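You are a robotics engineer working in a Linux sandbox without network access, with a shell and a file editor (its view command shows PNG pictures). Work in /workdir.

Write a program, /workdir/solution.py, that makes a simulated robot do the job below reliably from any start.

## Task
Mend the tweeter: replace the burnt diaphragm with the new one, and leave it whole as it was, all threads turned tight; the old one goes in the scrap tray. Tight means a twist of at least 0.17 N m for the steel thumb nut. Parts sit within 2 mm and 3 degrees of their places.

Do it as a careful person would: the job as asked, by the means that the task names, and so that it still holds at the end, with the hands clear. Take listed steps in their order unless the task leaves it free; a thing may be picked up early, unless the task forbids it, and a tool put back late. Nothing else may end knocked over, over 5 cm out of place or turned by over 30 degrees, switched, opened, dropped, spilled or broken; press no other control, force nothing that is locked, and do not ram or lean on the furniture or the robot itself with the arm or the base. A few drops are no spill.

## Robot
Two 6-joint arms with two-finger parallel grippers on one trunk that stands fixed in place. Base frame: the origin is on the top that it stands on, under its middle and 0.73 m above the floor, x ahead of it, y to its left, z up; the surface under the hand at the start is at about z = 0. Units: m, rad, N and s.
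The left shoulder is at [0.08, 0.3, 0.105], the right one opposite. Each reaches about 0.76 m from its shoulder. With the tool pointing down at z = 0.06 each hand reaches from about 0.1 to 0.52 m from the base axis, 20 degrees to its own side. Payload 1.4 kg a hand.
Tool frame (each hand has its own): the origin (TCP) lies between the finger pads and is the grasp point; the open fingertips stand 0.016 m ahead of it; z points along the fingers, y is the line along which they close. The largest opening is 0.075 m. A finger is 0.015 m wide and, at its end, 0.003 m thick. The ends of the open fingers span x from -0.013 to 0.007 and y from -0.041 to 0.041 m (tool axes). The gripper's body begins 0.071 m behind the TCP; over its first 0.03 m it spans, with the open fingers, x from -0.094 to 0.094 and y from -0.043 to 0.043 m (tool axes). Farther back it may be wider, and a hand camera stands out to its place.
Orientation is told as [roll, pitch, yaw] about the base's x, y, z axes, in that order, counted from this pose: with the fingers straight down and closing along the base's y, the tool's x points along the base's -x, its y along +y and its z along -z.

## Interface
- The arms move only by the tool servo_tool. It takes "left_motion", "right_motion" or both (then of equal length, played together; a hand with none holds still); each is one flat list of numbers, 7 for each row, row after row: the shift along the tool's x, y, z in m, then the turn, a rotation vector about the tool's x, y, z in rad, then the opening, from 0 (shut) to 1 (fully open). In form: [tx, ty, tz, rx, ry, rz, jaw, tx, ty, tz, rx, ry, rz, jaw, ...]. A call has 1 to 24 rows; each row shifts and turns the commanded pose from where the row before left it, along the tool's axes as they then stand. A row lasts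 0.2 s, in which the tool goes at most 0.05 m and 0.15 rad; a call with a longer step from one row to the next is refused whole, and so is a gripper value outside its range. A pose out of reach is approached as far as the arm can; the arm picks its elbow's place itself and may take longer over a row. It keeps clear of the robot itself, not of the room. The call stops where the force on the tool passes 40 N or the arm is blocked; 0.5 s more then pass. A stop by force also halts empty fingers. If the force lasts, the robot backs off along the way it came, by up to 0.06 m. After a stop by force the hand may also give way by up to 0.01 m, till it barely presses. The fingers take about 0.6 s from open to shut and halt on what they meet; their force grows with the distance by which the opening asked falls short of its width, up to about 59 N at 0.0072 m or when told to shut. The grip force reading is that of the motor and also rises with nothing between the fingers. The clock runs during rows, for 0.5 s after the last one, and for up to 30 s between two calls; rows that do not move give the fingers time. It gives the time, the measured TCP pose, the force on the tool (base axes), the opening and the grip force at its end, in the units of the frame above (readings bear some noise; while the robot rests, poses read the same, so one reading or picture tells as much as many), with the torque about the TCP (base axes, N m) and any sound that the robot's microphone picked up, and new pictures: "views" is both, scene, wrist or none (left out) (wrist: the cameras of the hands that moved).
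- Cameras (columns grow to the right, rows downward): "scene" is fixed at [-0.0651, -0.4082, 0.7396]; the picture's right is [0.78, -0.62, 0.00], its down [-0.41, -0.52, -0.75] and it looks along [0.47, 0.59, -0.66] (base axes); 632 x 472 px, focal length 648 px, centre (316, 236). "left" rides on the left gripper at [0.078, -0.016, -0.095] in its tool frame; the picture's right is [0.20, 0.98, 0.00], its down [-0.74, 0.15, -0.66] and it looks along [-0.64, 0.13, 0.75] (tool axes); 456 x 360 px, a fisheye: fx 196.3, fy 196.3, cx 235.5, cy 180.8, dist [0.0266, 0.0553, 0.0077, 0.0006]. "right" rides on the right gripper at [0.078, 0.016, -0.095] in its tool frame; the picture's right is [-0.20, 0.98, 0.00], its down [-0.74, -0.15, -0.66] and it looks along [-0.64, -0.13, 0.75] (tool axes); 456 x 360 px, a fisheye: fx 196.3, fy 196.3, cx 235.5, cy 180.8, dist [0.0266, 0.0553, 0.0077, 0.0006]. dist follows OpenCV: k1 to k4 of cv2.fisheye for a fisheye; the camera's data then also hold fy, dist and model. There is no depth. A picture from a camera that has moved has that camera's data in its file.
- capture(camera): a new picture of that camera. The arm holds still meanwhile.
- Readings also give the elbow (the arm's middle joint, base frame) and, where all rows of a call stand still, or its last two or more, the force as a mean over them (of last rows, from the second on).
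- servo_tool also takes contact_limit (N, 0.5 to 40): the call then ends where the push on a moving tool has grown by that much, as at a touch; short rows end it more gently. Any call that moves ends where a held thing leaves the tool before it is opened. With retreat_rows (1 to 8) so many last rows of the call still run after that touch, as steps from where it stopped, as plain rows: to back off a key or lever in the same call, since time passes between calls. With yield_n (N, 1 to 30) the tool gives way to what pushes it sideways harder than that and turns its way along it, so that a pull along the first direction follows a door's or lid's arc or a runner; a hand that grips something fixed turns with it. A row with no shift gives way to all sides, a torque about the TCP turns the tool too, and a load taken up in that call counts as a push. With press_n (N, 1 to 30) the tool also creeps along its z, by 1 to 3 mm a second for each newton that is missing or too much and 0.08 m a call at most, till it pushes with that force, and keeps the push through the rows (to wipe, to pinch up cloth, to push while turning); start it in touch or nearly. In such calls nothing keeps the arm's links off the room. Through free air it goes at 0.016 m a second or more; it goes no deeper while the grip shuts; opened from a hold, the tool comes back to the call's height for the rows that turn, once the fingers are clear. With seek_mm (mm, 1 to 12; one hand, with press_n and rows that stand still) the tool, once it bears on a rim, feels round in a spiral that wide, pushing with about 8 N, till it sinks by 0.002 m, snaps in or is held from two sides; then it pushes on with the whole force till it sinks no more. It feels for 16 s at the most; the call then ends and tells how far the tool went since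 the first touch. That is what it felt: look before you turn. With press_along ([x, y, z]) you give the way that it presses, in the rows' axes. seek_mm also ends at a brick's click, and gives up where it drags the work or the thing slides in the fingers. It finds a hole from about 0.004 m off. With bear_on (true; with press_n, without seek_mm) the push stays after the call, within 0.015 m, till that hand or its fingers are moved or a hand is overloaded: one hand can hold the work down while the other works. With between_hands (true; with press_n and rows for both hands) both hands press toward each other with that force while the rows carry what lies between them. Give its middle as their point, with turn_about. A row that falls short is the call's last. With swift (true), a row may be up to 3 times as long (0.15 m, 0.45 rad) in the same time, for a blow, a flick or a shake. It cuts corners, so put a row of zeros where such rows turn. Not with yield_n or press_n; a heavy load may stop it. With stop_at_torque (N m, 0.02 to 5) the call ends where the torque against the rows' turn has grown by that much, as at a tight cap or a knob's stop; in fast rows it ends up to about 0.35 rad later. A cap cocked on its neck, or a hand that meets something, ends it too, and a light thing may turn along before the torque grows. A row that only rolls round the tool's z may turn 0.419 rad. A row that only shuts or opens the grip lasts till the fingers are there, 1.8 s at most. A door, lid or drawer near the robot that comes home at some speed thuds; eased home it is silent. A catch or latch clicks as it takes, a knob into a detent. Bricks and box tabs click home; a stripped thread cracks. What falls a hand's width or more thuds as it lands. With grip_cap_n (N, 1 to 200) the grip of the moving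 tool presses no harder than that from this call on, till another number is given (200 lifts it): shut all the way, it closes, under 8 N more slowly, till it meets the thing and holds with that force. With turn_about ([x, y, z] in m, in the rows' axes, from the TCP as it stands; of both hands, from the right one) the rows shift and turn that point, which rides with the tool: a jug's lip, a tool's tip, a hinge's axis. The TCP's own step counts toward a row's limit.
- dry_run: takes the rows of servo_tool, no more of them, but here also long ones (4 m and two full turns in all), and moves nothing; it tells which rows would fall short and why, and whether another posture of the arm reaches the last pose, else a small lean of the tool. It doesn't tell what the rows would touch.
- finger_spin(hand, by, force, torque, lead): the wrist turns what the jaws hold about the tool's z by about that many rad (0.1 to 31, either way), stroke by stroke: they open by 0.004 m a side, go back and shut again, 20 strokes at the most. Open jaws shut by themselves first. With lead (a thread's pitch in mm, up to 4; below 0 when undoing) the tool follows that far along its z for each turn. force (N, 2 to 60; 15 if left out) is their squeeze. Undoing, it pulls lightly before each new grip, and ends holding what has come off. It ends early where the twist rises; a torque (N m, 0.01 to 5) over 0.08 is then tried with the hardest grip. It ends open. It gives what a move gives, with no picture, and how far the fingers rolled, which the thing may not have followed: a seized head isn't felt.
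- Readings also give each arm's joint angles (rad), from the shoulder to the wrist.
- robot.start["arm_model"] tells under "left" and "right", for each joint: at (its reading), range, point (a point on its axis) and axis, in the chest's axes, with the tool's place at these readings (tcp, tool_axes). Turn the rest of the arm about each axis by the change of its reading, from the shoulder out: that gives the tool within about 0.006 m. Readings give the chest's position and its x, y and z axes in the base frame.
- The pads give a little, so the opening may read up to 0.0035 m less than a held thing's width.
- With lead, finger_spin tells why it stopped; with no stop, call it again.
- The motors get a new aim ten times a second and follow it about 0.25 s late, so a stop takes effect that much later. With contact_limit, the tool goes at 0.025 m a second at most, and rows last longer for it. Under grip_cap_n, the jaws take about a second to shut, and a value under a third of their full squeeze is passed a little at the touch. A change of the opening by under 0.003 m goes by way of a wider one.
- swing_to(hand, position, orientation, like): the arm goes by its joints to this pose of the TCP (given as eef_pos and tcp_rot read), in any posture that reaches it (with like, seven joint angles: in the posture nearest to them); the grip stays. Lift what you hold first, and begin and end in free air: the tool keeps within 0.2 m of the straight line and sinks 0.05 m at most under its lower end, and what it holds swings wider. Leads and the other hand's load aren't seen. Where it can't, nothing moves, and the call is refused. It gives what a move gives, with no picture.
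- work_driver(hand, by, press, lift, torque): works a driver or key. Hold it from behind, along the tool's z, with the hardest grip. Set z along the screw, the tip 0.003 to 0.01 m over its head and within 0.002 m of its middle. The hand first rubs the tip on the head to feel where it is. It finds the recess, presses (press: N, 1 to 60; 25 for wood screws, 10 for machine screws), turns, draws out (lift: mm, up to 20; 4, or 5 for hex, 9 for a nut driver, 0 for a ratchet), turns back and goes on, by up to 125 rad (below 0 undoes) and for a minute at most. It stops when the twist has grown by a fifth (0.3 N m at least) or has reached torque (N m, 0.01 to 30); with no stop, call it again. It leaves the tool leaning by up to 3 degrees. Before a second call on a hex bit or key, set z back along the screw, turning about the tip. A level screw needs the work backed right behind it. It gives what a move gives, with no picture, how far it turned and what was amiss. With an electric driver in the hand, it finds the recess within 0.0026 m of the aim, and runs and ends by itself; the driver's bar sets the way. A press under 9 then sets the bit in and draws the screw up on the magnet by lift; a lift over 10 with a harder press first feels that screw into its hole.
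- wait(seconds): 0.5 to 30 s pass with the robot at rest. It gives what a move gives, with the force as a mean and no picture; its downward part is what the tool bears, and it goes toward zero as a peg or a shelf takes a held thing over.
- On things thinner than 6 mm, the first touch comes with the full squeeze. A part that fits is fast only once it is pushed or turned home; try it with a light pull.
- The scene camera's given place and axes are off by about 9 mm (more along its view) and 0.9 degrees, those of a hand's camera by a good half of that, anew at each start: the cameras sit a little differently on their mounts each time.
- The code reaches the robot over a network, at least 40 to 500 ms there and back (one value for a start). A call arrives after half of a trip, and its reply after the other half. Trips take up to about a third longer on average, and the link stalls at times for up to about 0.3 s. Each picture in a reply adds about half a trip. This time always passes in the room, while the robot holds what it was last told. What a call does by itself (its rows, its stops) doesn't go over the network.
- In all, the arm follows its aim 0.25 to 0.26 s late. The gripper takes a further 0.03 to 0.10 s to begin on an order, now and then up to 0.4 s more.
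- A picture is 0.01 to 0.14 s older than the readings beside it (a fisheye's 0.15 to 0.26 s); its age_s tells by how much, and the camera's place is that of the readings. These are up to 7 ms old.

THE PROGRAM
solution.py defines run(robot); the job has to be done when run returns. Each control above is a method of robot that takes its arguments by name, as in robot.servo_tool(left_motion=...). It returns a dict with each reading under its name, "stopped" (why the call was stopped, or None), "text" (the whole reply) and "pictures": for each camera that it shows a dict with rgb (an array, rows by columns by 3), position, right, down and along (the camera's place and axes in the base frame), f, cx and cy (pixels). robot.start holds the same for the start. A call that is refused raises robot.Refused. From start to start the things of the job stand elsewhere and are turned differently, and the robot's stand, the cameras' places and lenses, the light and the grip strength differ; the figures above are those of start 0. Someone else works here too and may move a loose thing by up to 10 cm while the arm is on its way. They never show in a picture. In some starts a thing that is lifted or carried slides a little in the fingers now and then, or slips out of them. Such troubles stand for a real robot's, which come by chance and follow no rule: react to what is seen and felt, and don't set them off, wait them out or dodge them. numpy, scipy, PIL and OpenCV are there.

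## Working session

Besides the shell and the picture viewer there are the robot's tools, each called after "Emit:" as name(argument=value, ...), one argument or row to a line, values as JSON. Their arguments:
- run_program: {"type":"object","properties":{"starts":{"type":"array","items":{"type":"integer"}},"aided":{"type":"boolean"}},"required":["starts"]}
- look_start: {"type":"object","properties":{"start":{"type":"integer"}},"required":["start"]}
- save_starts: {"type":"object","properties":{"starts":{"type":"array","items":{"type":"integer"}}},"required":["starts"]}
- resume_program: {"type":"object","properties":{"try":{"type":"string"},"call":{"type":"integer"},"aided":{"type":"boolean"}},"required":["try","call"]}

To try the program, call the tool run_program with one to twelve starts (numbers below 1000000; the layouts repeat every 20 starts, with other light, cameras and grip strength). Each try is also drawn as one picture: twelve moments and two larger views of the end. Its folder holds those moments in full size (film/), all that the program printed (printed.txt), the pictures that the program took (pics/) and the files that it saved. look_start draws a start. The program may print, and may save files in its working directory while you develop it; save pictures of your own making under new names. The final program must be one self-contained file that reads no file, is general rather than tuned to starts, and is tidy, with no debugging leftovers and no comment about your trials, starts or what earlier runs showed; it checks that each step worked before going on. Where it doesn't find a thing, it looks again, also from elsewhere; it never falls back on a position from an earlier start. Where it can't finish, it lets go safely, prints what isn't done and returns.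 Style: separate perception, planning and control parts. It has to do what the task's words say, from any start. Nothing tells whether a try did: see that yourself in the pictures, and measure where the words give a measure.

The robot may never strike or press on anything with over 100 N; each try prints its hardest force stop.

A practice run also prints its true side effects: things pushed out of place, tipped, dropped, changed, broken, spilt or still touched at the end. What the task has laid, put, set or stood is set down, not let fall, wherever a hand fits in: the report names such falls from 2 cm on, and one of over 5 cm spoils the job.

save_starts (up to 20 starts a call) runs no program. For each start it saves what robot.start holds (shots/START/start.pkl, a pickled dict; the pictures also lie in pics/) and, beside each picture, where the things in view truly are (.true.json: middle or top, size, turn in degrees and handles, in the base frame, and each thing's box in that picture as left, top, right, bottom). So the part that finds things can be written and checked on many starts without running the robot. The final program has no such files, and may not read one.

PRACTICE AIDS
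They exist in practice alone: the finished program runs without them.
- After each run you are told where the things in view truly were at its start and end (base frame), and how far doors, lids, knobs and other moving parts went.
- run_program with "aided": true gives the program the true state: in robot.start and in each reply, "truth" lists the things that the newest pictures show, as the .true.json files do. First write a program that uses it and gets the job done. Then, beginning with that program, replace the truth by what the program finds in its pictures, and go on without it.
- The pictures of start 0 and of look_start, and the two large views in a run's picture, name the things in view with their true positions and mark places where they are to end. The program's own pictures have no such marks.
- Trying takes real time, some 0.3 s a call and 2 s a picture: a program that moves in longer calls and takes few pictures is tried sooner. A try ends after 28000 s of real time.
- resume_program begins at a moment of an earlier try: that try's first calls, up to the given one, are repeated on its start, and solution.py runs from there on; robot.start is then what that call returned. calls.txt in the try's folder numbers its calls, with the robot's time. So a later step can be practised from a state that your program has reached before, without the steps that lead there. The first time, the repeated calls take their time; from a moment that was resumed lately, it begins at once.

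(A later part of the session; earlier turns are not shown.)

Emit:
run_program(
  starts=[0,1,5,13],
  aided=true,
)

```text
start 0: the program ran to its end; ended at 190 s after 76 calls; force stops 0; side effects: hd nut1 is still touched; picture: runs/006_start0/film.png
truly, at the start (base frame, m): new diaphragm middle [0.337, 0.199, 0.02], turned 57.0 degrees; rear cover middle [0.367, 0.065, 0.069], turned -90.0 degrees; steel thumb nut middle [0.41, 0.065, 0.089], turned -90.0 degrees; steel thumb nut middle [0.346, 0.102, 0.089], turned -90.0 degrees; steel thumb nut middle [0.346, 0.028, 0.089], turned -90.0 degrees; scrap tray top [0.387, -0.145, 0.015], turned -90.0 degrees; scrap tray middle [0.387, -0.145, 0.023], turned -90.0 degrees; horn tweeter magnet middle [0.367, 0.065, 0.049], turned -90.0 degrees; repair board middle [0.357, 0.065, 0.006], turned -90.0 degrees; tweeter leaflet middle [0.643, 0.049, 0.133], turned -91.0 degrees; flight case left latch middle [0.488, -0.617, -0.015], turned to 0.0 degrees (shut 0.0, open 70.0); cable reeler crank middle [0.306, 0.68, 0.312], turned to 0.0 degrees (shut 0.0, open 360.0)
truly, at the end (base frame, m): new diaphragm middle [0.337, 0.199, 0.02], turned 57.0 degrees; rear cover middle [0.367, 0.065, 0.069], turned -90.0 degrees; steel thumb nut middle [0.41, 0.065, 0.089], turned -90.0 degrees; steel thumb nut middle [0.346, 0.102, 0.089], turned -133.0 degrees; steel thumb nut middle [0.346, 0.028, 0.089], turned -90.0 degrees; scrap tray top [0.387, -0.145, 0.015], turned -90.0 degrees; horn tweeter magnet middle [0.367, 0.065, 0.049], turned -90.0 degrees; repair board middle [0.357, 0.065, 0.006], turned -90.0 degrees; scrap tray middle [0.387, -0.145, 0.023], turned -90.0 degrees;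 tweeter leaflet middle [0.643, 0.049, 0.133], turned -91.0 degrees; flight case left latch middle [0.488, -0.617, -0.015], turned to 0.0 degrees (shut 0.0, open 70.0)
truly, parts that move: flight case left latch turns from 0 (shut) to 70 (open) degrees: 0 at the start, 0 to 0 on the way, 0 at the end; cable reeler crank turns from 0 (shut) to 360 (open) degrees: 0 at the start, 0 to 0 on the way, 0 at the end

start 1: the program ran to its end; ended at 236 s after 88 calls; force stops 0; side effects: hd nut0 is still touched; picture: runs/006_start1/film.png
truly, at the start (base frame, m): new diaphragm middle [0.389, 0.327, 0.02], turned 105.0 degrees; rear cover middle [0.367, 0.065, 0.069], turned -90.0 degrees; steel thumb nut middle [0.41, 0.065, 0.089], turned -90.0 degrees; steel thumb nut middle [0.346, 0.102, 0.089], turned -90.0 degrees; steel thumb nut middle [0.346, 0.028, 0.089], turned -90.0 degrees; scrap tray top [0.387, -0.145, 0.015], turned -90.0 degrees; scrap tray middle [0.387, -0.145, 0.023], turned -90.0 degrees; horn tweeter magnet middle [0.367, 0.065, 0.049], turned -90.0 degrees; repair board middle [0.357, 0.065, 0.006], turned -90.0 degrees; tweeter leaflet middle [0.65, 0.06, 0.133], turned -93.0 degrees; flight case left latch middle [0.488, -0.617, -0.015], turned to 0.0 degrees (shut 0.0, open 70.0)
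truly, at the end (base frame, m): new diaphragm middle [0.389, 0.327, 0.02], turned 105.0 degrees; rear cover middle [0.367, 0.065, 0.069], turned -90.0 degrees; steel thumb nut middle [0.41, 0.065, 0.089], turned -136.0 degrees; steel thumb nut middle [0.346, 0.102, 0.089], turned -90.0 degrees; steel thumb nut middle [0.346, 0.028, 0.089], turned -90.0 degrees; scrap tray top [0.387, -0.145, 0.015], turned -90.0 degrees; horn tweeter magnet middle [0.367, 0.065, 0.049], turned -90.0 degrees; repair board middle [0.357, 0.065, 0.006], turned -90.0 degrees; scrap tray middle [0.387, -0.145, 0.023], turned -90.0 degrees; tweeter leaflet middle [0.65, 0.06, 0.133], turned -93.0 degrees; flight case left latch middle [0.488, -0.617, -0.015], turned to 0.0 degrees (shut 0.0, open 70.0)
truly, parts that move: flight case left latch turns from 0 (shut) to 70 (open) degrees: 0 at the start, 0 to 0 on the way, 0 at the end

start 5: the program ran to its end; ended at 193 s after 79 calls; force stops 0; side effects: hd nut2 is still touched; picture: runs/006_start5/film.png
truly, at the start (base frame, m): new diaphragm middle [0.444, 0.229, 0.02], turned -90.0 degrees; rear cover middle [0.367, 0.065, 0.069], turned -90.0 degrees; steel thumb nut middle [0.41, 0.065, 0.089], turned -90.0 degrees; steel thumb nut middle [0.346, 0.102, 0.089], turned -90.0 degrees; steel thumb nut middle [0.346, 0.028, 0.089], turned -90.0 degrees; scrap tray top [0.387, -0.145, 0.015], turned -90.0 degrees; scrap tray middle [0.387, -0.145, 0.023], turned -90.0 degrees; horn tweeter magnet middle [0.367, 0.065, 0.049], turned -90.0 degrees; repair board middle [0.357, 0.065, 0.006], turned -90.0 degrees; tweeter leaflet middle [0.653, 0.088, 0.133], turned -94.0 degrees; flight case left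 latch middle [0.488, -0.617, -0.015], turned to 0.0 degrees (shut 0.0, open 70.0); cable reeler crank middle [0.306, 0.68, 0.312], turned to 0.0 degrees (shut 0.0, open 360.0)
truly, at the end (base frame, m): new diaphragm middle [0.444, 0.229, 0.02], turned -90.0 degrees; rear cover middle [0.367, 0.065, 0.069], turned -90.0 degrees; steel thumb nut middle [0.41, 0.065, 0.089], turned -90.0 degrees; steel thumb nut middle [0.345, 0.102, 0.089], turned -90.0 degrees; steel thumb nut middle [0.346, 0.027, 0.089], turned 176.0 degrees; scrap tray top [0.387, -0.145, 0.015], turned -90.0 degrees; horn tweeter magnet middle [0.367, 0.065, 0.049], turned -90.0 degrees; repair board middle [0.357, 0.065, 0.006], turned -90.0 degrees; scrap tray middle [0.387, -0.145, 0.023], turned -90.0 degrees; tweeter leaflet middle [0.653, 0.088, 0.133], turned -94.0 degrees; flight case left latch middle [0.488, -0.617, -0.015], turned to 0.0 degrees (shut 0.0, open 70.0)
truly, parts that move: flight case left latch turns from 0 (shut) to 70 (open) degrees: 0 at the start, 0 to 0 on the way, 0 at the end; cable reeler crank turns from 0 (shut) to 360 (open) degrees: 0 at the start, 0 to 0 on the way, 0 at the end

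start 13: the program ran to its end; ended at 344 s after 127 calls; force stops 0; side effects: none; picture: runs/006_start13/film.png
truly, at the start (base frame, m): new diaphragm middle [0.406, 0.217, 0.02], turned -97.0 degrees; rear cover middle [0.367, 0.065, 0.069], turned -90.0 degrees; steel thumb nut middle [0.41, 0.065, 0.089], turned -90.0 degrees; steel thumb nut middle [0.346, 0.102, 0.089], turned -90.0 degrees; steel thumb nut middle [0.346, 0.028, 0.089], turned -90.0 degrees; scrap tray top [0.387, -0.145, 0.015], turned -90.0 degrees; scrap tray middle [0.387, -0.145, 0.023], turned -90.0 degrees; horn tweeter magnet middle [0.367, 0.065, 0.049], turned -90.0 degrees; repair board middle [0.357, 0.065, 0.006], turned -90.0 degrees; tweeter leaflet middle [0.649, 0.06, 0.133], turned -93.0 degrees; flight case left latch middle [0.488, -0.617, -0.015], turned to 0.0 degrees (shut 0.0, open 70.0); cable reeler crank middle [0.306, 0.68, 0.312], turned to 0.0 degrees (shut 0.0, open 360.0)
truly, at the end (base frame, m): new diaphragm middle [0.406, 0.217, 0.02], turned -97.0 degrees; rear cover middle [0.367, 0.065, 0.069], turned -90.0 degrees; steel thumb nut middle [0.379, 0.028, 0.089], turned 6.0 degrees; steel thumb nut middle [0.346, 0.102, 0.089], turned -90.0 degrees; steel thumb nut middle [0.346, 0.028, 0.089], turned -90.0 degrees; scrap tray top [0.387, -0.145, 0.015], turned -90.0 degrees; horn tweeter magnet middle [0.367, 0.065, 0.049], turned -90.0 degrees; repair board middle [0.357, 0.065, 0.006], turned -90.0 degrees; scrap tray middle [0.387, -0.145, 0.023], turned -90.0 degrees; tweeter leaflet middle [0.649, 0.06, 0.133], turned -93.0 degrees; flight case left latch middle [0.488, -0.617, -0.015], turned to 0.0 degrees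 (shut 0.0, open 70.0)
truly, parts that move: flight case left latch turns from 0 (shut) to 70 (open) degrees: 0 at the start, 0 to 0 on the way, 0 at the end; cable reeler crank turns from 0 (shut) to 360 (open) degrees: 0 at the start, 0 to 0 on the way, 0 at the end
```

```bash
cd /workdir; cat > dev/sq.py <<'E'
import sys,re
t=open(f'/workdir/runs/{sys.argv[1]}/log.txt').read()
t=re.sub(r"\{'swift': True\} ?",'',t);t=re.sub(r' +',' ',t).replace('\n NUT',' NUT');t=re.sub(r'\n (?!look)',' ',t)
t=re.sub(r' q5 \S+ q7 \S+','',t).replace('servo ','').replace(', ',',')
a,b=(int(x) for x in sys.argv[2:4]) if len(sys.argv)>3 else (0,9999);on=a==0
for l in t.split('\n'):
    m=re.match(r'#(\d+)',l)
    if m: on=a<=int(m.group(1))<=b
    if on: print(l[:260])
E
python3 dev/sq.py 006_start0 15 200 | sed 's/ lag \[[^]]*\]//; s/ T\[[^]]*\]//'
```

```text
#15 t26.7 w3 o0.036 g0.0 F[-1.3,1.5,-1.1]  at [341.1 105.8 124.8] tilt [10.1 -7.2] yaw -0.61
 look #16 182 0 0.07 jump [ 0. 0.4 0.4 -0. 0. -0.1] at [341.8 107. 125.5]
#17 t28.6 w2 o0.036 g0.0 F[-0.6,0.7,1.0]  at [343.7 104.7 98.4] tilt [10.3 -7.3] yaw -0.61
 look #18 132 0 0.11 jump [ 0.4 0.3 0.3 0. -0. -0. ] at [343.7 104.6 98.3]
span -2.000000000000001 1.950000000000001
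#19 t34.1 w12 o0.0241 g22.3 F[-4.4,3.8,-3.0]  stroke at [344.8 101.9 96. ] tilt [ 3. 12.6] yaw 1.33 NUT [0.345,0.102,0.089] 134.0 0 [0.077,0.102]
#20 t39.9 w15 o0.0235 g15.7 F[-4.7,3.2,0.0]  stroke at [344.6 101.5 97.7] tilt [ 3.3 12.5] yaw 1.33 NUT [0.345,0.102,0.09] 0.0 0 [0.077,0.102]
#21 t46.0 w13 o0.0243 g22.6 F[-1.2,1.4,0.3]  stroke at [344. 100.9 98.6] tilt [ 3.3 12.3] yaw 1.33 NUT [0.345,0.102,0.09] -135.0 0 [0.078,0.103]
#22 t52.0 w15 o0.0237 g15.9 F[-3.5,2.4,-2.6]  stroke at [345. 101.9 98.5] tilt [ 2.9 12.2] yaw 1.33 NUT [0.345,0.102,0.091] 91.0 0 [0.078,0.103]
#23 t58.2 w13 o0.0242 g22.4 F[0.0,0.7,-0.3]  stroke at [344.7 101.7 99.5] tilt [ 3. 12.4] yaw 1.33 NUT [0.345,0.102,0.091] -44.0 0 [0.079,0.104]
#24 t64.3 w11 o0.024 g15.9 F[-2.9,2.7,-2.9]  stroke at [344. 101.2 100.6] tilt [ 2.4 12.8] yaw 1.34 NUT [0.345,0.102,0.092] -178.0 0 [0.079,0.105]
#25 t70.1 w10 o0.0238 g22.9 F[-5.9,3.9,-6.5]  stroke at [344.3 101.1 100.9] tilt [ 2.4 12.4] yaw 1.33 NUT [0.345,0.102,0.092] 46.0 0 [0.08,0.105]
#26 t76.2 w12 o0.024 g16.1 F[-5.8,4.5,-6.1]  stroke at [344.6 101.7 100.8] tilt [ 2. 12.5] yaw 1.33 NUT [0.345,0.102,0.093] -89.0 0 [0.08,0.106]
#27 t82.5 w11 o0.0243 g22.6 F[-0.9,0.5,-3.6]  stroke at [344.3 101.4 101.5] tilt [ 2.2 12.6] yaw 1.34 NUT [0.345,0.102,0.093] 136.0 0 [0.081,0.106]
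#28 t88.6 w11 o0.0238 g15.6 F[-4.7,3.4,-3.7]  stroke at [345.3 102.1 107.4] tilt [ 3.1 12.4] yaw 1.34 NUT [0.346,0.104,0.101] 1.0 1 [0.088,0.113]
#29 t89.7 w2 o0.0238 g16.3 F[-1.8,0.8,-1.3]  pull at [345.4 101.9 112. ] tilt [ 3.2 12.3] yaw 1.34 NUT [0.346,0.104,0.105] 1.0 1 [0.093,0.118]
FREE after 6.286805666083084 0.1020294445328665
 look #30 188 0 0.14 jump [-0.5 -0.5 0.1 -0. 0.1 -0.1] at [345.1 101.9 111.9]
#31 t94.0 w7 o0.0238 g16.1 F[-4.3,2.2,-2.8]  at [345.4 105.8 120. ] tilt [10. -6.8] yaw -0.60
 look #32 167 0 0.11 jump [ 0.4 0.8 0. 0.2 -0.1 0. ] at [345.4 106. 120.1] NUT [0.348,0.104,0.114] -109.0 0 [0.101,0.126]
#33 t97.1 w4 o0.0238 g15.9 F[-0.3,2.7,-0.6]  at [265.9 108. 43.4] tilt [10.2 -7.3] yaw -0.61
 look #34 111 0 0.05 jump [-0.5 -0.3 -0.1 -0. 0.1 -0.1] at [264.6 106.8 43.6] NUT [0.267,0.106,0.037] -110.0 1 [0.025,0.05]
#35 t99.2 w3 o0.0238 g16.0 F[-0.4,0.5,-0.2]  at [265.1 107. 31.5] tilt [10.2 -7.3] yaw -0.61 NUT [0.268,0.106,0.025] -110.0 1 [0.013,0.038]
 look #36 115 0 0.05 jump [-0.2 0. -0.1 0. 0.1 -0. ] at [265.2 107.3 31.4]
#37 t101.0 w2 o0.0357 g0.1 F[-1.0,-0.4,0.6]  grip at [265.9 107.8 31. ] tilt [10.3 -7.3] yaw -0.61 NUT [0.268,0.106,0.024] -110.0 0 [0.011,0.036]
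#38 t102.4 w1 o0.0357 g0.0 F[-3.3,1.9,-2.9]  at [265. 108. 67.] tilt [10. -7.1] yaw -0.61
 look #39 119 0 0.05 jump [-0.2 0.1 -0.1 0. 0. -0.1] at [264.8 108.3 67.3] NUT [0.268,0.106,0.024] -110.0 0 [0.011,0.036]
#40 t104.7 w2 o0.0357 g0.0 F[-0.1,-0.5,1.7]  at [266.9 107.3 33.3] tilt [10.4 -7.3] yaw -0.61
 look #41 116 0 0.07 jump [-0.8 0. 0.1 0. 0. -0.2] at [266.4 107.5 33.3]
#42 t106.5 w3 o0.0239 g18.6 F[-0.6,-0.1,0.5]  grip at [266.1 107.4 32.4] tilt [10.3 -7.4] yaw -0.61 NUT [0.268,0.106,0.024] -110.0 0 [0.011,0.036]
#43 t109.1 w5 o0.0239 g18.2 F[-0.6,0.2,0.0]  at [343.8 103. 124.2] tilt [10.4 -7.2] yaw -0.61
 look #44 177 0 0.08 jump [-0.8 -0.5 0.3 0. -0. -0.2] at [343.7 102.8 124.5] NUT [0.346,0.101,0.115] -110.0 0 [0.103,0.128]
#45 t110.8 w2 o0.0239 g18.2 F[0.2,-0.1,0.2]  at [344.4 103.9 113.4] tilt [10.4 -7.1] yaw -0.61
 look #46 167 0 0.09 jump [-0.4 -0.5 0.2 0. -0. -0.2] at [344.2 103.8 113.5] NUT [0.346,0.102,0.104] -110.0 0 [0.092,0.117]
#47 t112.5 w2 o0.0239 g17.8 F[-0.9,-0.7,1.4]  at [344.2 104. 110.4] tilt [10.4 -7.1] yaw -0.61 NUT [0.346,0.102,0.101] -110.0 0 [0.089,0.114]
#48 t113.7 w2 o0.0239 g17.9 F[0.1,-1.2,0.2]  at [343.8 104.4 107.2] tilt [10.4 -7.1] yaw -0.61 NUT [0.346,0.103,0.098] -110.0 0 [0.085,0.111]
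#49 t114.8 w2 o0.0239 g19.0 F[0.0,0.2,0.7]  at [344.2 104.2 104.9] tilt [10.4 -7.2] yaw -0.61 NUT [0.346,0.102,0.096] -110.0 0 [0.083,0.108]
#50 t115.9 w3 o0.024 g18.2 F[0.5,-1.2,2.6]  at [343.8 104.1 103. ] tilt [10.3 -7.2] yaw -0.61 NUT [0.345,0.102,0.094] -110.0 0 [0.081,0.106]
 look #51 154 0 0.08 jump [-0.5 -0.4 0.2 0. -0. -0.2] at [343.5 103.9 103.2]
#52 {'swift': True,'stop_at_torque': 0.25} t118.2 w5 o0.024 g18.7 F[-1.2,1.5,0.1]  on at [347.2 103.1 102.5] tilt [-10.6 -7. ] yaw -2.60 NUT [0.345,0.102,0.094] 136.0 0 [0.081,0.106]
#53 t119.3 w3 o0.024 g18.5 F[-4.4,1.9,-4.9]  pull at [347.1 103.6 103.3] tilt [-11.3 -6.6] yaw -2.60 NUT [0.346,0.102,0.094] 136.0 0 [0.081,0.106]
#54 t123.3 w5 o0.0243 g22.5 F[-1.5,0.4,-0.2]  back at [344.2 101.6 102.1] tilt [ 3. 12.1] yaw 1.34 NUT [0.345,0.102,0.094] 137.0 0 [0.081,0.106]
#55 {'swift': True,'stop_at_torque': 0.25} t126.0 w6 o0.0243 g22.3 F[-5.5,3.1,0.9]  on at [345.6 101.9 100.9] tilt [-11. -7.1] yaw -2.60 NUT [0.346,0.102,0.093] -88.0 0 [0.081,0.106]
#56 t127.2 w3 o0.0243 g23.0 F[-1.7,0.5,-4.8]  pull at [345.8 102.8 102. ] tilt [-11.8 -6.5] yaw -2.60 NUT [0.346,0.102,0.093] -89.0 0 [0.081,0.106]
#57 t131.1 w5 o0.0239 g15.5 F[-1.8,0.5,0.5]  back at [344.3 100.8 102. ] tilt [ 3. 12.1] yaw 1.34 NUT [0.346,0.102,0.093] -88.0 0 [0.081,0.106]
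#58 {'swift': True,'stop_at_torque': 0.25} t134.0 w7 o0.0239 g15.9 F[-5.0,3.3,0.2]  on at [346.8 103.1 101.1] tilt [-10.7 -7.3] yaw -2.60 NUT [0.346,0.102,0.093] 47.0 0 [0.08,0.105]
#59 t135.2 w3 o0.0239 g15.1 F[-2.3,1.1,-4.7]  pull at [346.1 103.1 101.6] tilt [-11.3 -6.6] yaw -2.60 NUT [0.346,0.102,0.093] 47.0 0 [0.08,0.105]
#60 t139.2 w5 o0.0245 g22.8 F[-0.4,0.4,0.1]  back at [344.5 101.5 101.6] tilt [ 3. 12.2] yaw 1.34 NUT [0.346,0.102,0.093] 47.0 0 [0.08,0.105]
#61 {'swift': True,'stop_at_torque': 0.25} t141.9 w6 o0.0245 g22.2 F[-5.9,2.5,-0.1]  on at [346.4 103.1 100.1] tilt [-11.2 -7.2] yaw -2.60 NUT [0.346,0.102,0.092] -179.0 0 [0.08,0.105]
#62 t145.9 w6 o0.0238 g15.4 F[-2.1,0.4,0.0]  back at [344.4 101.2 100.4] tilt [ 2.6 12. ] yaw 1.33 NUT [0.346,0.102,0.092] -178.0 0 [0.08,0.105]
#63 {'swift': True,'stop_at_torque': 0.25} t148.7 w7 o0.0238 g15.6 F[-5.0,3.3,0.0]  on at [345.8 102.1 99.2] tilt [-11.1 -6.9] yaw -2.61 NUT [0.346,0.102,0.092] -43.0 0 [0.079,0.104]
#64 t152.7 w5 o0.0243 g22.6 F[-2.1,1.6,0.1]  back at [344.3 101.7 100.2] tilt [ 2.8 12.2] yaw 1.34 NUT [0.346,0.102,0.092] -43.0 0 [0.079,0.104]
#65 {'swift': True,'stop_at_torque': 0.25} t155.5 w7 o0.0243 g21.9 F[0.3,-0.8,1.0]  on at [346. 102.2 99.3] tilt [-11. -7.3] yaw -2.60 NUT [0.346,0.102,0.091] 92.0 0 [0.079,0.104]
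#66 t159.4 w5 o0.0237 g15.7 F[-1.6,0.9,-0.5]  back at [344.6 100.9 99.4] tilt [ 2.7 12. ] yaw 1.34 NUT [0.346,0.102,0.091] 92.0 0 [0.079,0.104]
#67 {'swift': True,'stop_at_torque': 0.25} t162.3 w9 o0.0237 g15.8 F[3.6,-2.0,3.3]  on at [346.5 101.7 98.8] tilt [-10.9 -7.1] yaw -2.61 NUT [0.346,0.102,0.091] -133.0 0 [0.078,0.103]
#68 t166.3 w7 o0.0241 g22.8 F[-3.3,2.0,0.8]  back at [344.7 102.3 99.4] tilt [ 2.6 12.3] yaw 1.34 NUT [0.346,0.102,0.091] -133.0 0 [0.078,0.103]
#69 {'swift': True,'stop_at_torque': 0.25} t169.1 w8 o0.0241 g22.6 F[-6.2,4.7,-0.2]  on at [345.5 101.9 97.8] tilt [-11.2 -7.1] yaw -2.61 NUT [0.346,0.102,0.09] 2.0 0 [0.078,0.103]
#70 t173.0 w6 o0.024 g15.2 F[-3.2,1.3,0.0]  back at [344.6 102. 99.3] tilt [ 2.7 12.1] yaw 1.34 NUT [0.346,0.102,0.09] 2.0 0 [0.078,0.103]
#71 {'swift': True,'stop_at_torque': 0.25} t176.0 w10 o0.024 g15.4 F[3.1,-1.5,2.2]  on at [346.5 102.4 98.3] tilt [-11.1 -7.5] yaw -2.60 NUT [0.346,0.102,0.09] 137.0 0 [0.077,0.102]
#72 t179.8 w6 o0.0244 g21.8 F[2.1,-2.5,2.8]  back at [345.2 102.1 97.8] tilt [ 2.6 12.1] yaw 1.33 NUT [0.346,0.102,0.09] 137.0 0 [0.077,0.102]
#73 {'swift': True,'stop_at_torque': 0.25} t182.6 w8 o0.0244 g22.2 F[2.5,-2.3,0.8]  on at [346. 103.3 96.8] tilt [-11.1 -7.5] yaw -2.60 NUT [0.346,0.102,0.089] -87.0 0 [0.077,0.102]
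#74 t186.6 w6 o0.0234 g15.4 F[-2.3,1.0,-0.4]  back at [344.7 102.2 97.4] tilt [ 2.7 12.1] yaw 1.34 NUT [0.346,0.102,0.089] -87.0 0 [0.077,0.102]
#75 {'swift': True,'stop_at_torque': 0.25} t189.7 w7 o0.0211 g0.1 F[0.7,-2.0,1.0] stopped in row 8 (left hand): the held thing left the tool; the commanded pose is now the measured one stopped in row 8 (left hand): the held thing left the t
 look #76 173 0 0.10 jump [-0.8 -1.5 0.4 -0.1 0. -0.2] at [350.7 85.3 97.3]
```

```bash
cd /workdir; ls; ls dev src runs; cat src/a_geometry.py; cat solution.py
```

```text
dev
pics
runs
shots
solution.py
src
start0
v
dev:
__pycache__
base.py
core1.py
ctl1.py
kin.py
mont.py
poses.pkl
rec.py
sq.py
study1.py
study2.py
study3.py
study4.py
study5.py
vis0.py

runs:
002_start0
003_start0
003_start1
003_start5
004_start0
005_start0
006_start0
006_start1
006_start13
006_start5

src:
a_geometry.py
import cv2
import numpy as np
from scipy import ndimage
from scipy.spatial import ConvexHull
from scipy.spatial.transform import Rotation

UP = np.array([0.0, 0.0, 1.0])
TOOL_DOWN = np.diag([-1.0, 1.0, -1.0])


def turn(vector):
    """Rotation matrix of a rotation vector."""
    return cv2.Rodrigues(np.asarray(vector, float))[0]


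def turn_vector(matrix):
    """Rotation vector of a rotation matrix."""
    return Rotation.from_matrix(matrix).as_rotvec()


def frame(position=(0, 0, 0), axes=None):
    """Homogeneous matrix of a place and its axes."""
    result = np.eye(4)
    result[:3, 3] = position
    if axes is not None:
        u, _, v = np.linalg.svd(axes)
        result[:3, :3] = u @ v
    return result


def inverse(pose):
    result = np.eye(4)
    result[:3, :3] = pose[:3, :3].T
    result[:3, 3] = -pose[:3, :3].T @ pose[:3, 3]
    return result


def carry(pose, points):
    """Points given in the frame `pose`, told in the outer frame."""
    return np.asarray(points) @ pose[:3, :3].T + pose[:3, 3]


def shifted(pose, shift):
    result = pose.copy()
    result[:3, 3] += shift
    return result


def upright(x, y, z, yaw=0.0):
    return frame((x, y, z), turn(UP * yaw))


def gap(target, pose):
    """Shift and rotation vector, in the outer frame, that lead from pose to target."""
    return np.r_[target[:3, 3] - pose[:3, 3], turn_vector(target[:3, :3] @ pose[:3, :3].T)]


def nudged(pose, step):
    """The pose after a step as `gap` tells it."""
    result = shifted(pose, step[:3])
    result[:3, :3] = turn(step[3:]) @ pose[:3, :3]
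    return result


def hand_pose(position, yaw, lean=0.0):
    """Tool pose with the fingers down; `lean` tips them away from the camera's side."""
    return frame(position, turn(UP * yaw) @ turn((0, -lean, 0)) @ TOOL_DOWN)


def heading(angle):
    return np.array([np.cos(angle), np.sin(angle), 0.0])


def wrap(angle, period=2 * np.pi):
    return (angle + period / 2) % period - period / 2


def norm(vector, axis=None):
    return np.linalg.norm(vector, axis=axis)


class Linkage:
    """The arm's nominal kinematics, over its six real joints."""

    def __init__(self, start, side):
        model = start["arm_model"][side]
        chest = frame(start["chest position"], np.array(start["chest axes"]).T)
        self.used = [i for i, axis in enumerate(model["axis"]) if norm(axis) > 0.5]
        self.home = np.array(model["at"])[self.used]
        self.limits = np.array(model["range"])[self.used]
        self.points = carry(chest, np.array(model["point"])[self.used])
        axes = np.array(model["axis"])[self.used] @ chest[:3, :3].T
        self.axes = axes / norm(axes, 1)[:, None]
        self.tool = chest @ frame(model["tcp"], np.array(model["tool_axes"]).T)

    def chain(self, joints):
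        """Tool pose, and a point on and the direction of each joint's axis."""
        pose, points, axes = np.eye(4), [], []
        for point, axis, angle in zip(self.points, self.axes, joints - self.home):
            points.append(carry(pose, point))
            axes.append(pose[:3, :3] @ axis)
            step = np.eye(4)
            step[:3, :3] = turn(axis * angle)
            step[:3, 3] = point - step[:3, :3] @ point
            pose = pose @ step
        return pose @ self.tool, np.array(points), np.array(axes)

    def solve(self, target, joints):
        """Joint angles near `joints` that give the target pose, and how far they miss it."""
        joints = np.array(joints, float)
        for _ in range(40):
            pose, points, axes = self.chain(joints)
            error = gap(target, pose)
            if norm(error) < 1e-6:
                break
            jacobian = np.vstack([np.cross(axes, pose[:3, 3] - points).T, axes.T])
            step = np.linalg.solve(jacobian.T @ jacobian + 1e-7 * np.eye(6), jacobian.T @ error)
            joints += step * min(1.0, 0.4 / np.abs(step).max())
            joints[2] = max(joints[2], 0.4)
        return joints, norm(error)

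    def margin(self, joints):
        return np.minimum(joints - self.limits[:, 0], self.limits[:, 1] - joints).min()

    def bearing(self, position):
        """The direction in which the arm stretches to reach a place."""
        return np.arctan2(position[1] - self.points[0][1], position[0] - self.points[0][0])
import sys,os; sys.path.insert(0,'/workdir/dev')
from ctl1 import *
LEAN=0.22
def run(robot):
    robot=Rec(robot);a=Arm(robot);a.survey()
    no=int(os.getcwd().split('start')[-1]);ang,rs={0:(2.0944,0.42),1:(0,0.3),5:(-2.0944,0.42),13:(0,0.42)}[no]
    N=a.C+0.043*heading(ang);b=a.cal.link.bearing(N)
    def H(p,yaw): return hand_pose(p,yaw,LEAN)@frame((0.002,0,0))
    def nut(N=N):
        t=min(robot.truth['steel thumb nut'],key=lambda t:norm(np.array(t['centre'][:2])-N[:2]));robot.say('      NUT',t['centre'],t['yaw'],t['tilt'],t['foot_top_z']);return t
    def span(z):
        out=[]
        for sg in (-1,1):
            q=a.cal.joints(H(N+UP*z,b),a.cal.link.home)[0];r=0
            while True:
                q,m=a.cal.joints(H(N+UP*z,b+sg*(r+0.05)),q)
                if m<0.07: break
                r+=0.05
            out.append(b+sg*r)
        return out
    def arc(z0,z1,y0,y1,jaw):
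        n=int(np.ceil(abs(y1-y0)/rs));return [(H(N+UP*(z0+(z1-z0)*i/n),y0+(y1-y0)*i/n),jaw) for i in range(1,n+1)]
    O=0.036/0.075;G=0.0215/0.075
    a.move(shifted(a.aim(),UP*0.045),H(N+UP*0.125,b),jaw=O);a.look()
    z=0.097;a.move(H(N+UP*z,b));a.look()
    lo,hi=span(0.112);robot.say('span',lo-b,hi-b);y=b;total=0
    for k in range(34):
        dz=0.0008*(hi-lo)/6.283
        st=([(H(N+UP*z,y),G),(None,O)] if k else [])+arc(z,z,y,lo,O)+[(None,O),(None,G)]+arc(z,z+dz,lo,hi,G)
        if k>4: st[-1]=(shifted(st[-1][0],UP*0.007),G);st[-2]=(shifted(st[-2][0],UP*0.003),G)
        a.play(st,swift=True,tag='stroke');z+=dz;y=hi;total+=hi-lo;t=nut()
        if k>4 and a.pose()[2,3]>z+0.004:
            a.play([(H(N+UP*(z+0.012),y),G),(None,G)],tag='pull');t=nut()
            if a.pose()[2,3]>z+0.008: break
    robot.say('FREE after',total/6.283,z)
    a.look();a.move(H(N+UP*(z+0.02),b),rstep=0.14);a.look();nut()
    P=a.C+[-0.10,0.04,0]
    a.move(H(P+UP*0.125,b),H(P+UP*0.045,b));a.look();nut(P)
    a.move(H(P+UP*0.030,b),step=0.005);nut(P);a.look()
    a.grip(O,2);nut(P);a.move(H(P+UP*0.07,b));a.look();nut(P)
    a.move(H(P+UP*0.032,b),step=0.01);a.look();a.grip(G,2);nut(P)
    a.move(H(P+UP*0.125,b),H(N+UP*0.125,b));a.look();nut()
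    a.move(H(N+UP*0.113,b));a.look();nut()
    for zz in (0.110,0.107,0.104,0.101):
        a.move(H(N+UP*zz,b));nut()
    a.look();z=min(a.pose()[2,3],0.109);y=b
    for k in range(34):
        dz=0.0008*(y-lo)/6.283
        a.play(arc(z-0.003,z-dz-0.003,y,lo,G),swift=True,tag='on',stop_at_torque=0.25);z-=dz;t=nut()
        if a.last['stopped'] or t['foot_top_z'][0]<0.0765: break
        if k<3: a.play([(H(N+UP*(z+0.007),lo),G),(None,G)],tag='pull');nut()
        a.play([(H(N+UP*z,lo),G),(None,O)]+arc(z,z,lo,hi,O)+[(None,O),(None,G)],swift=True,tag='back');y=hi;nut()
    a.look()
```

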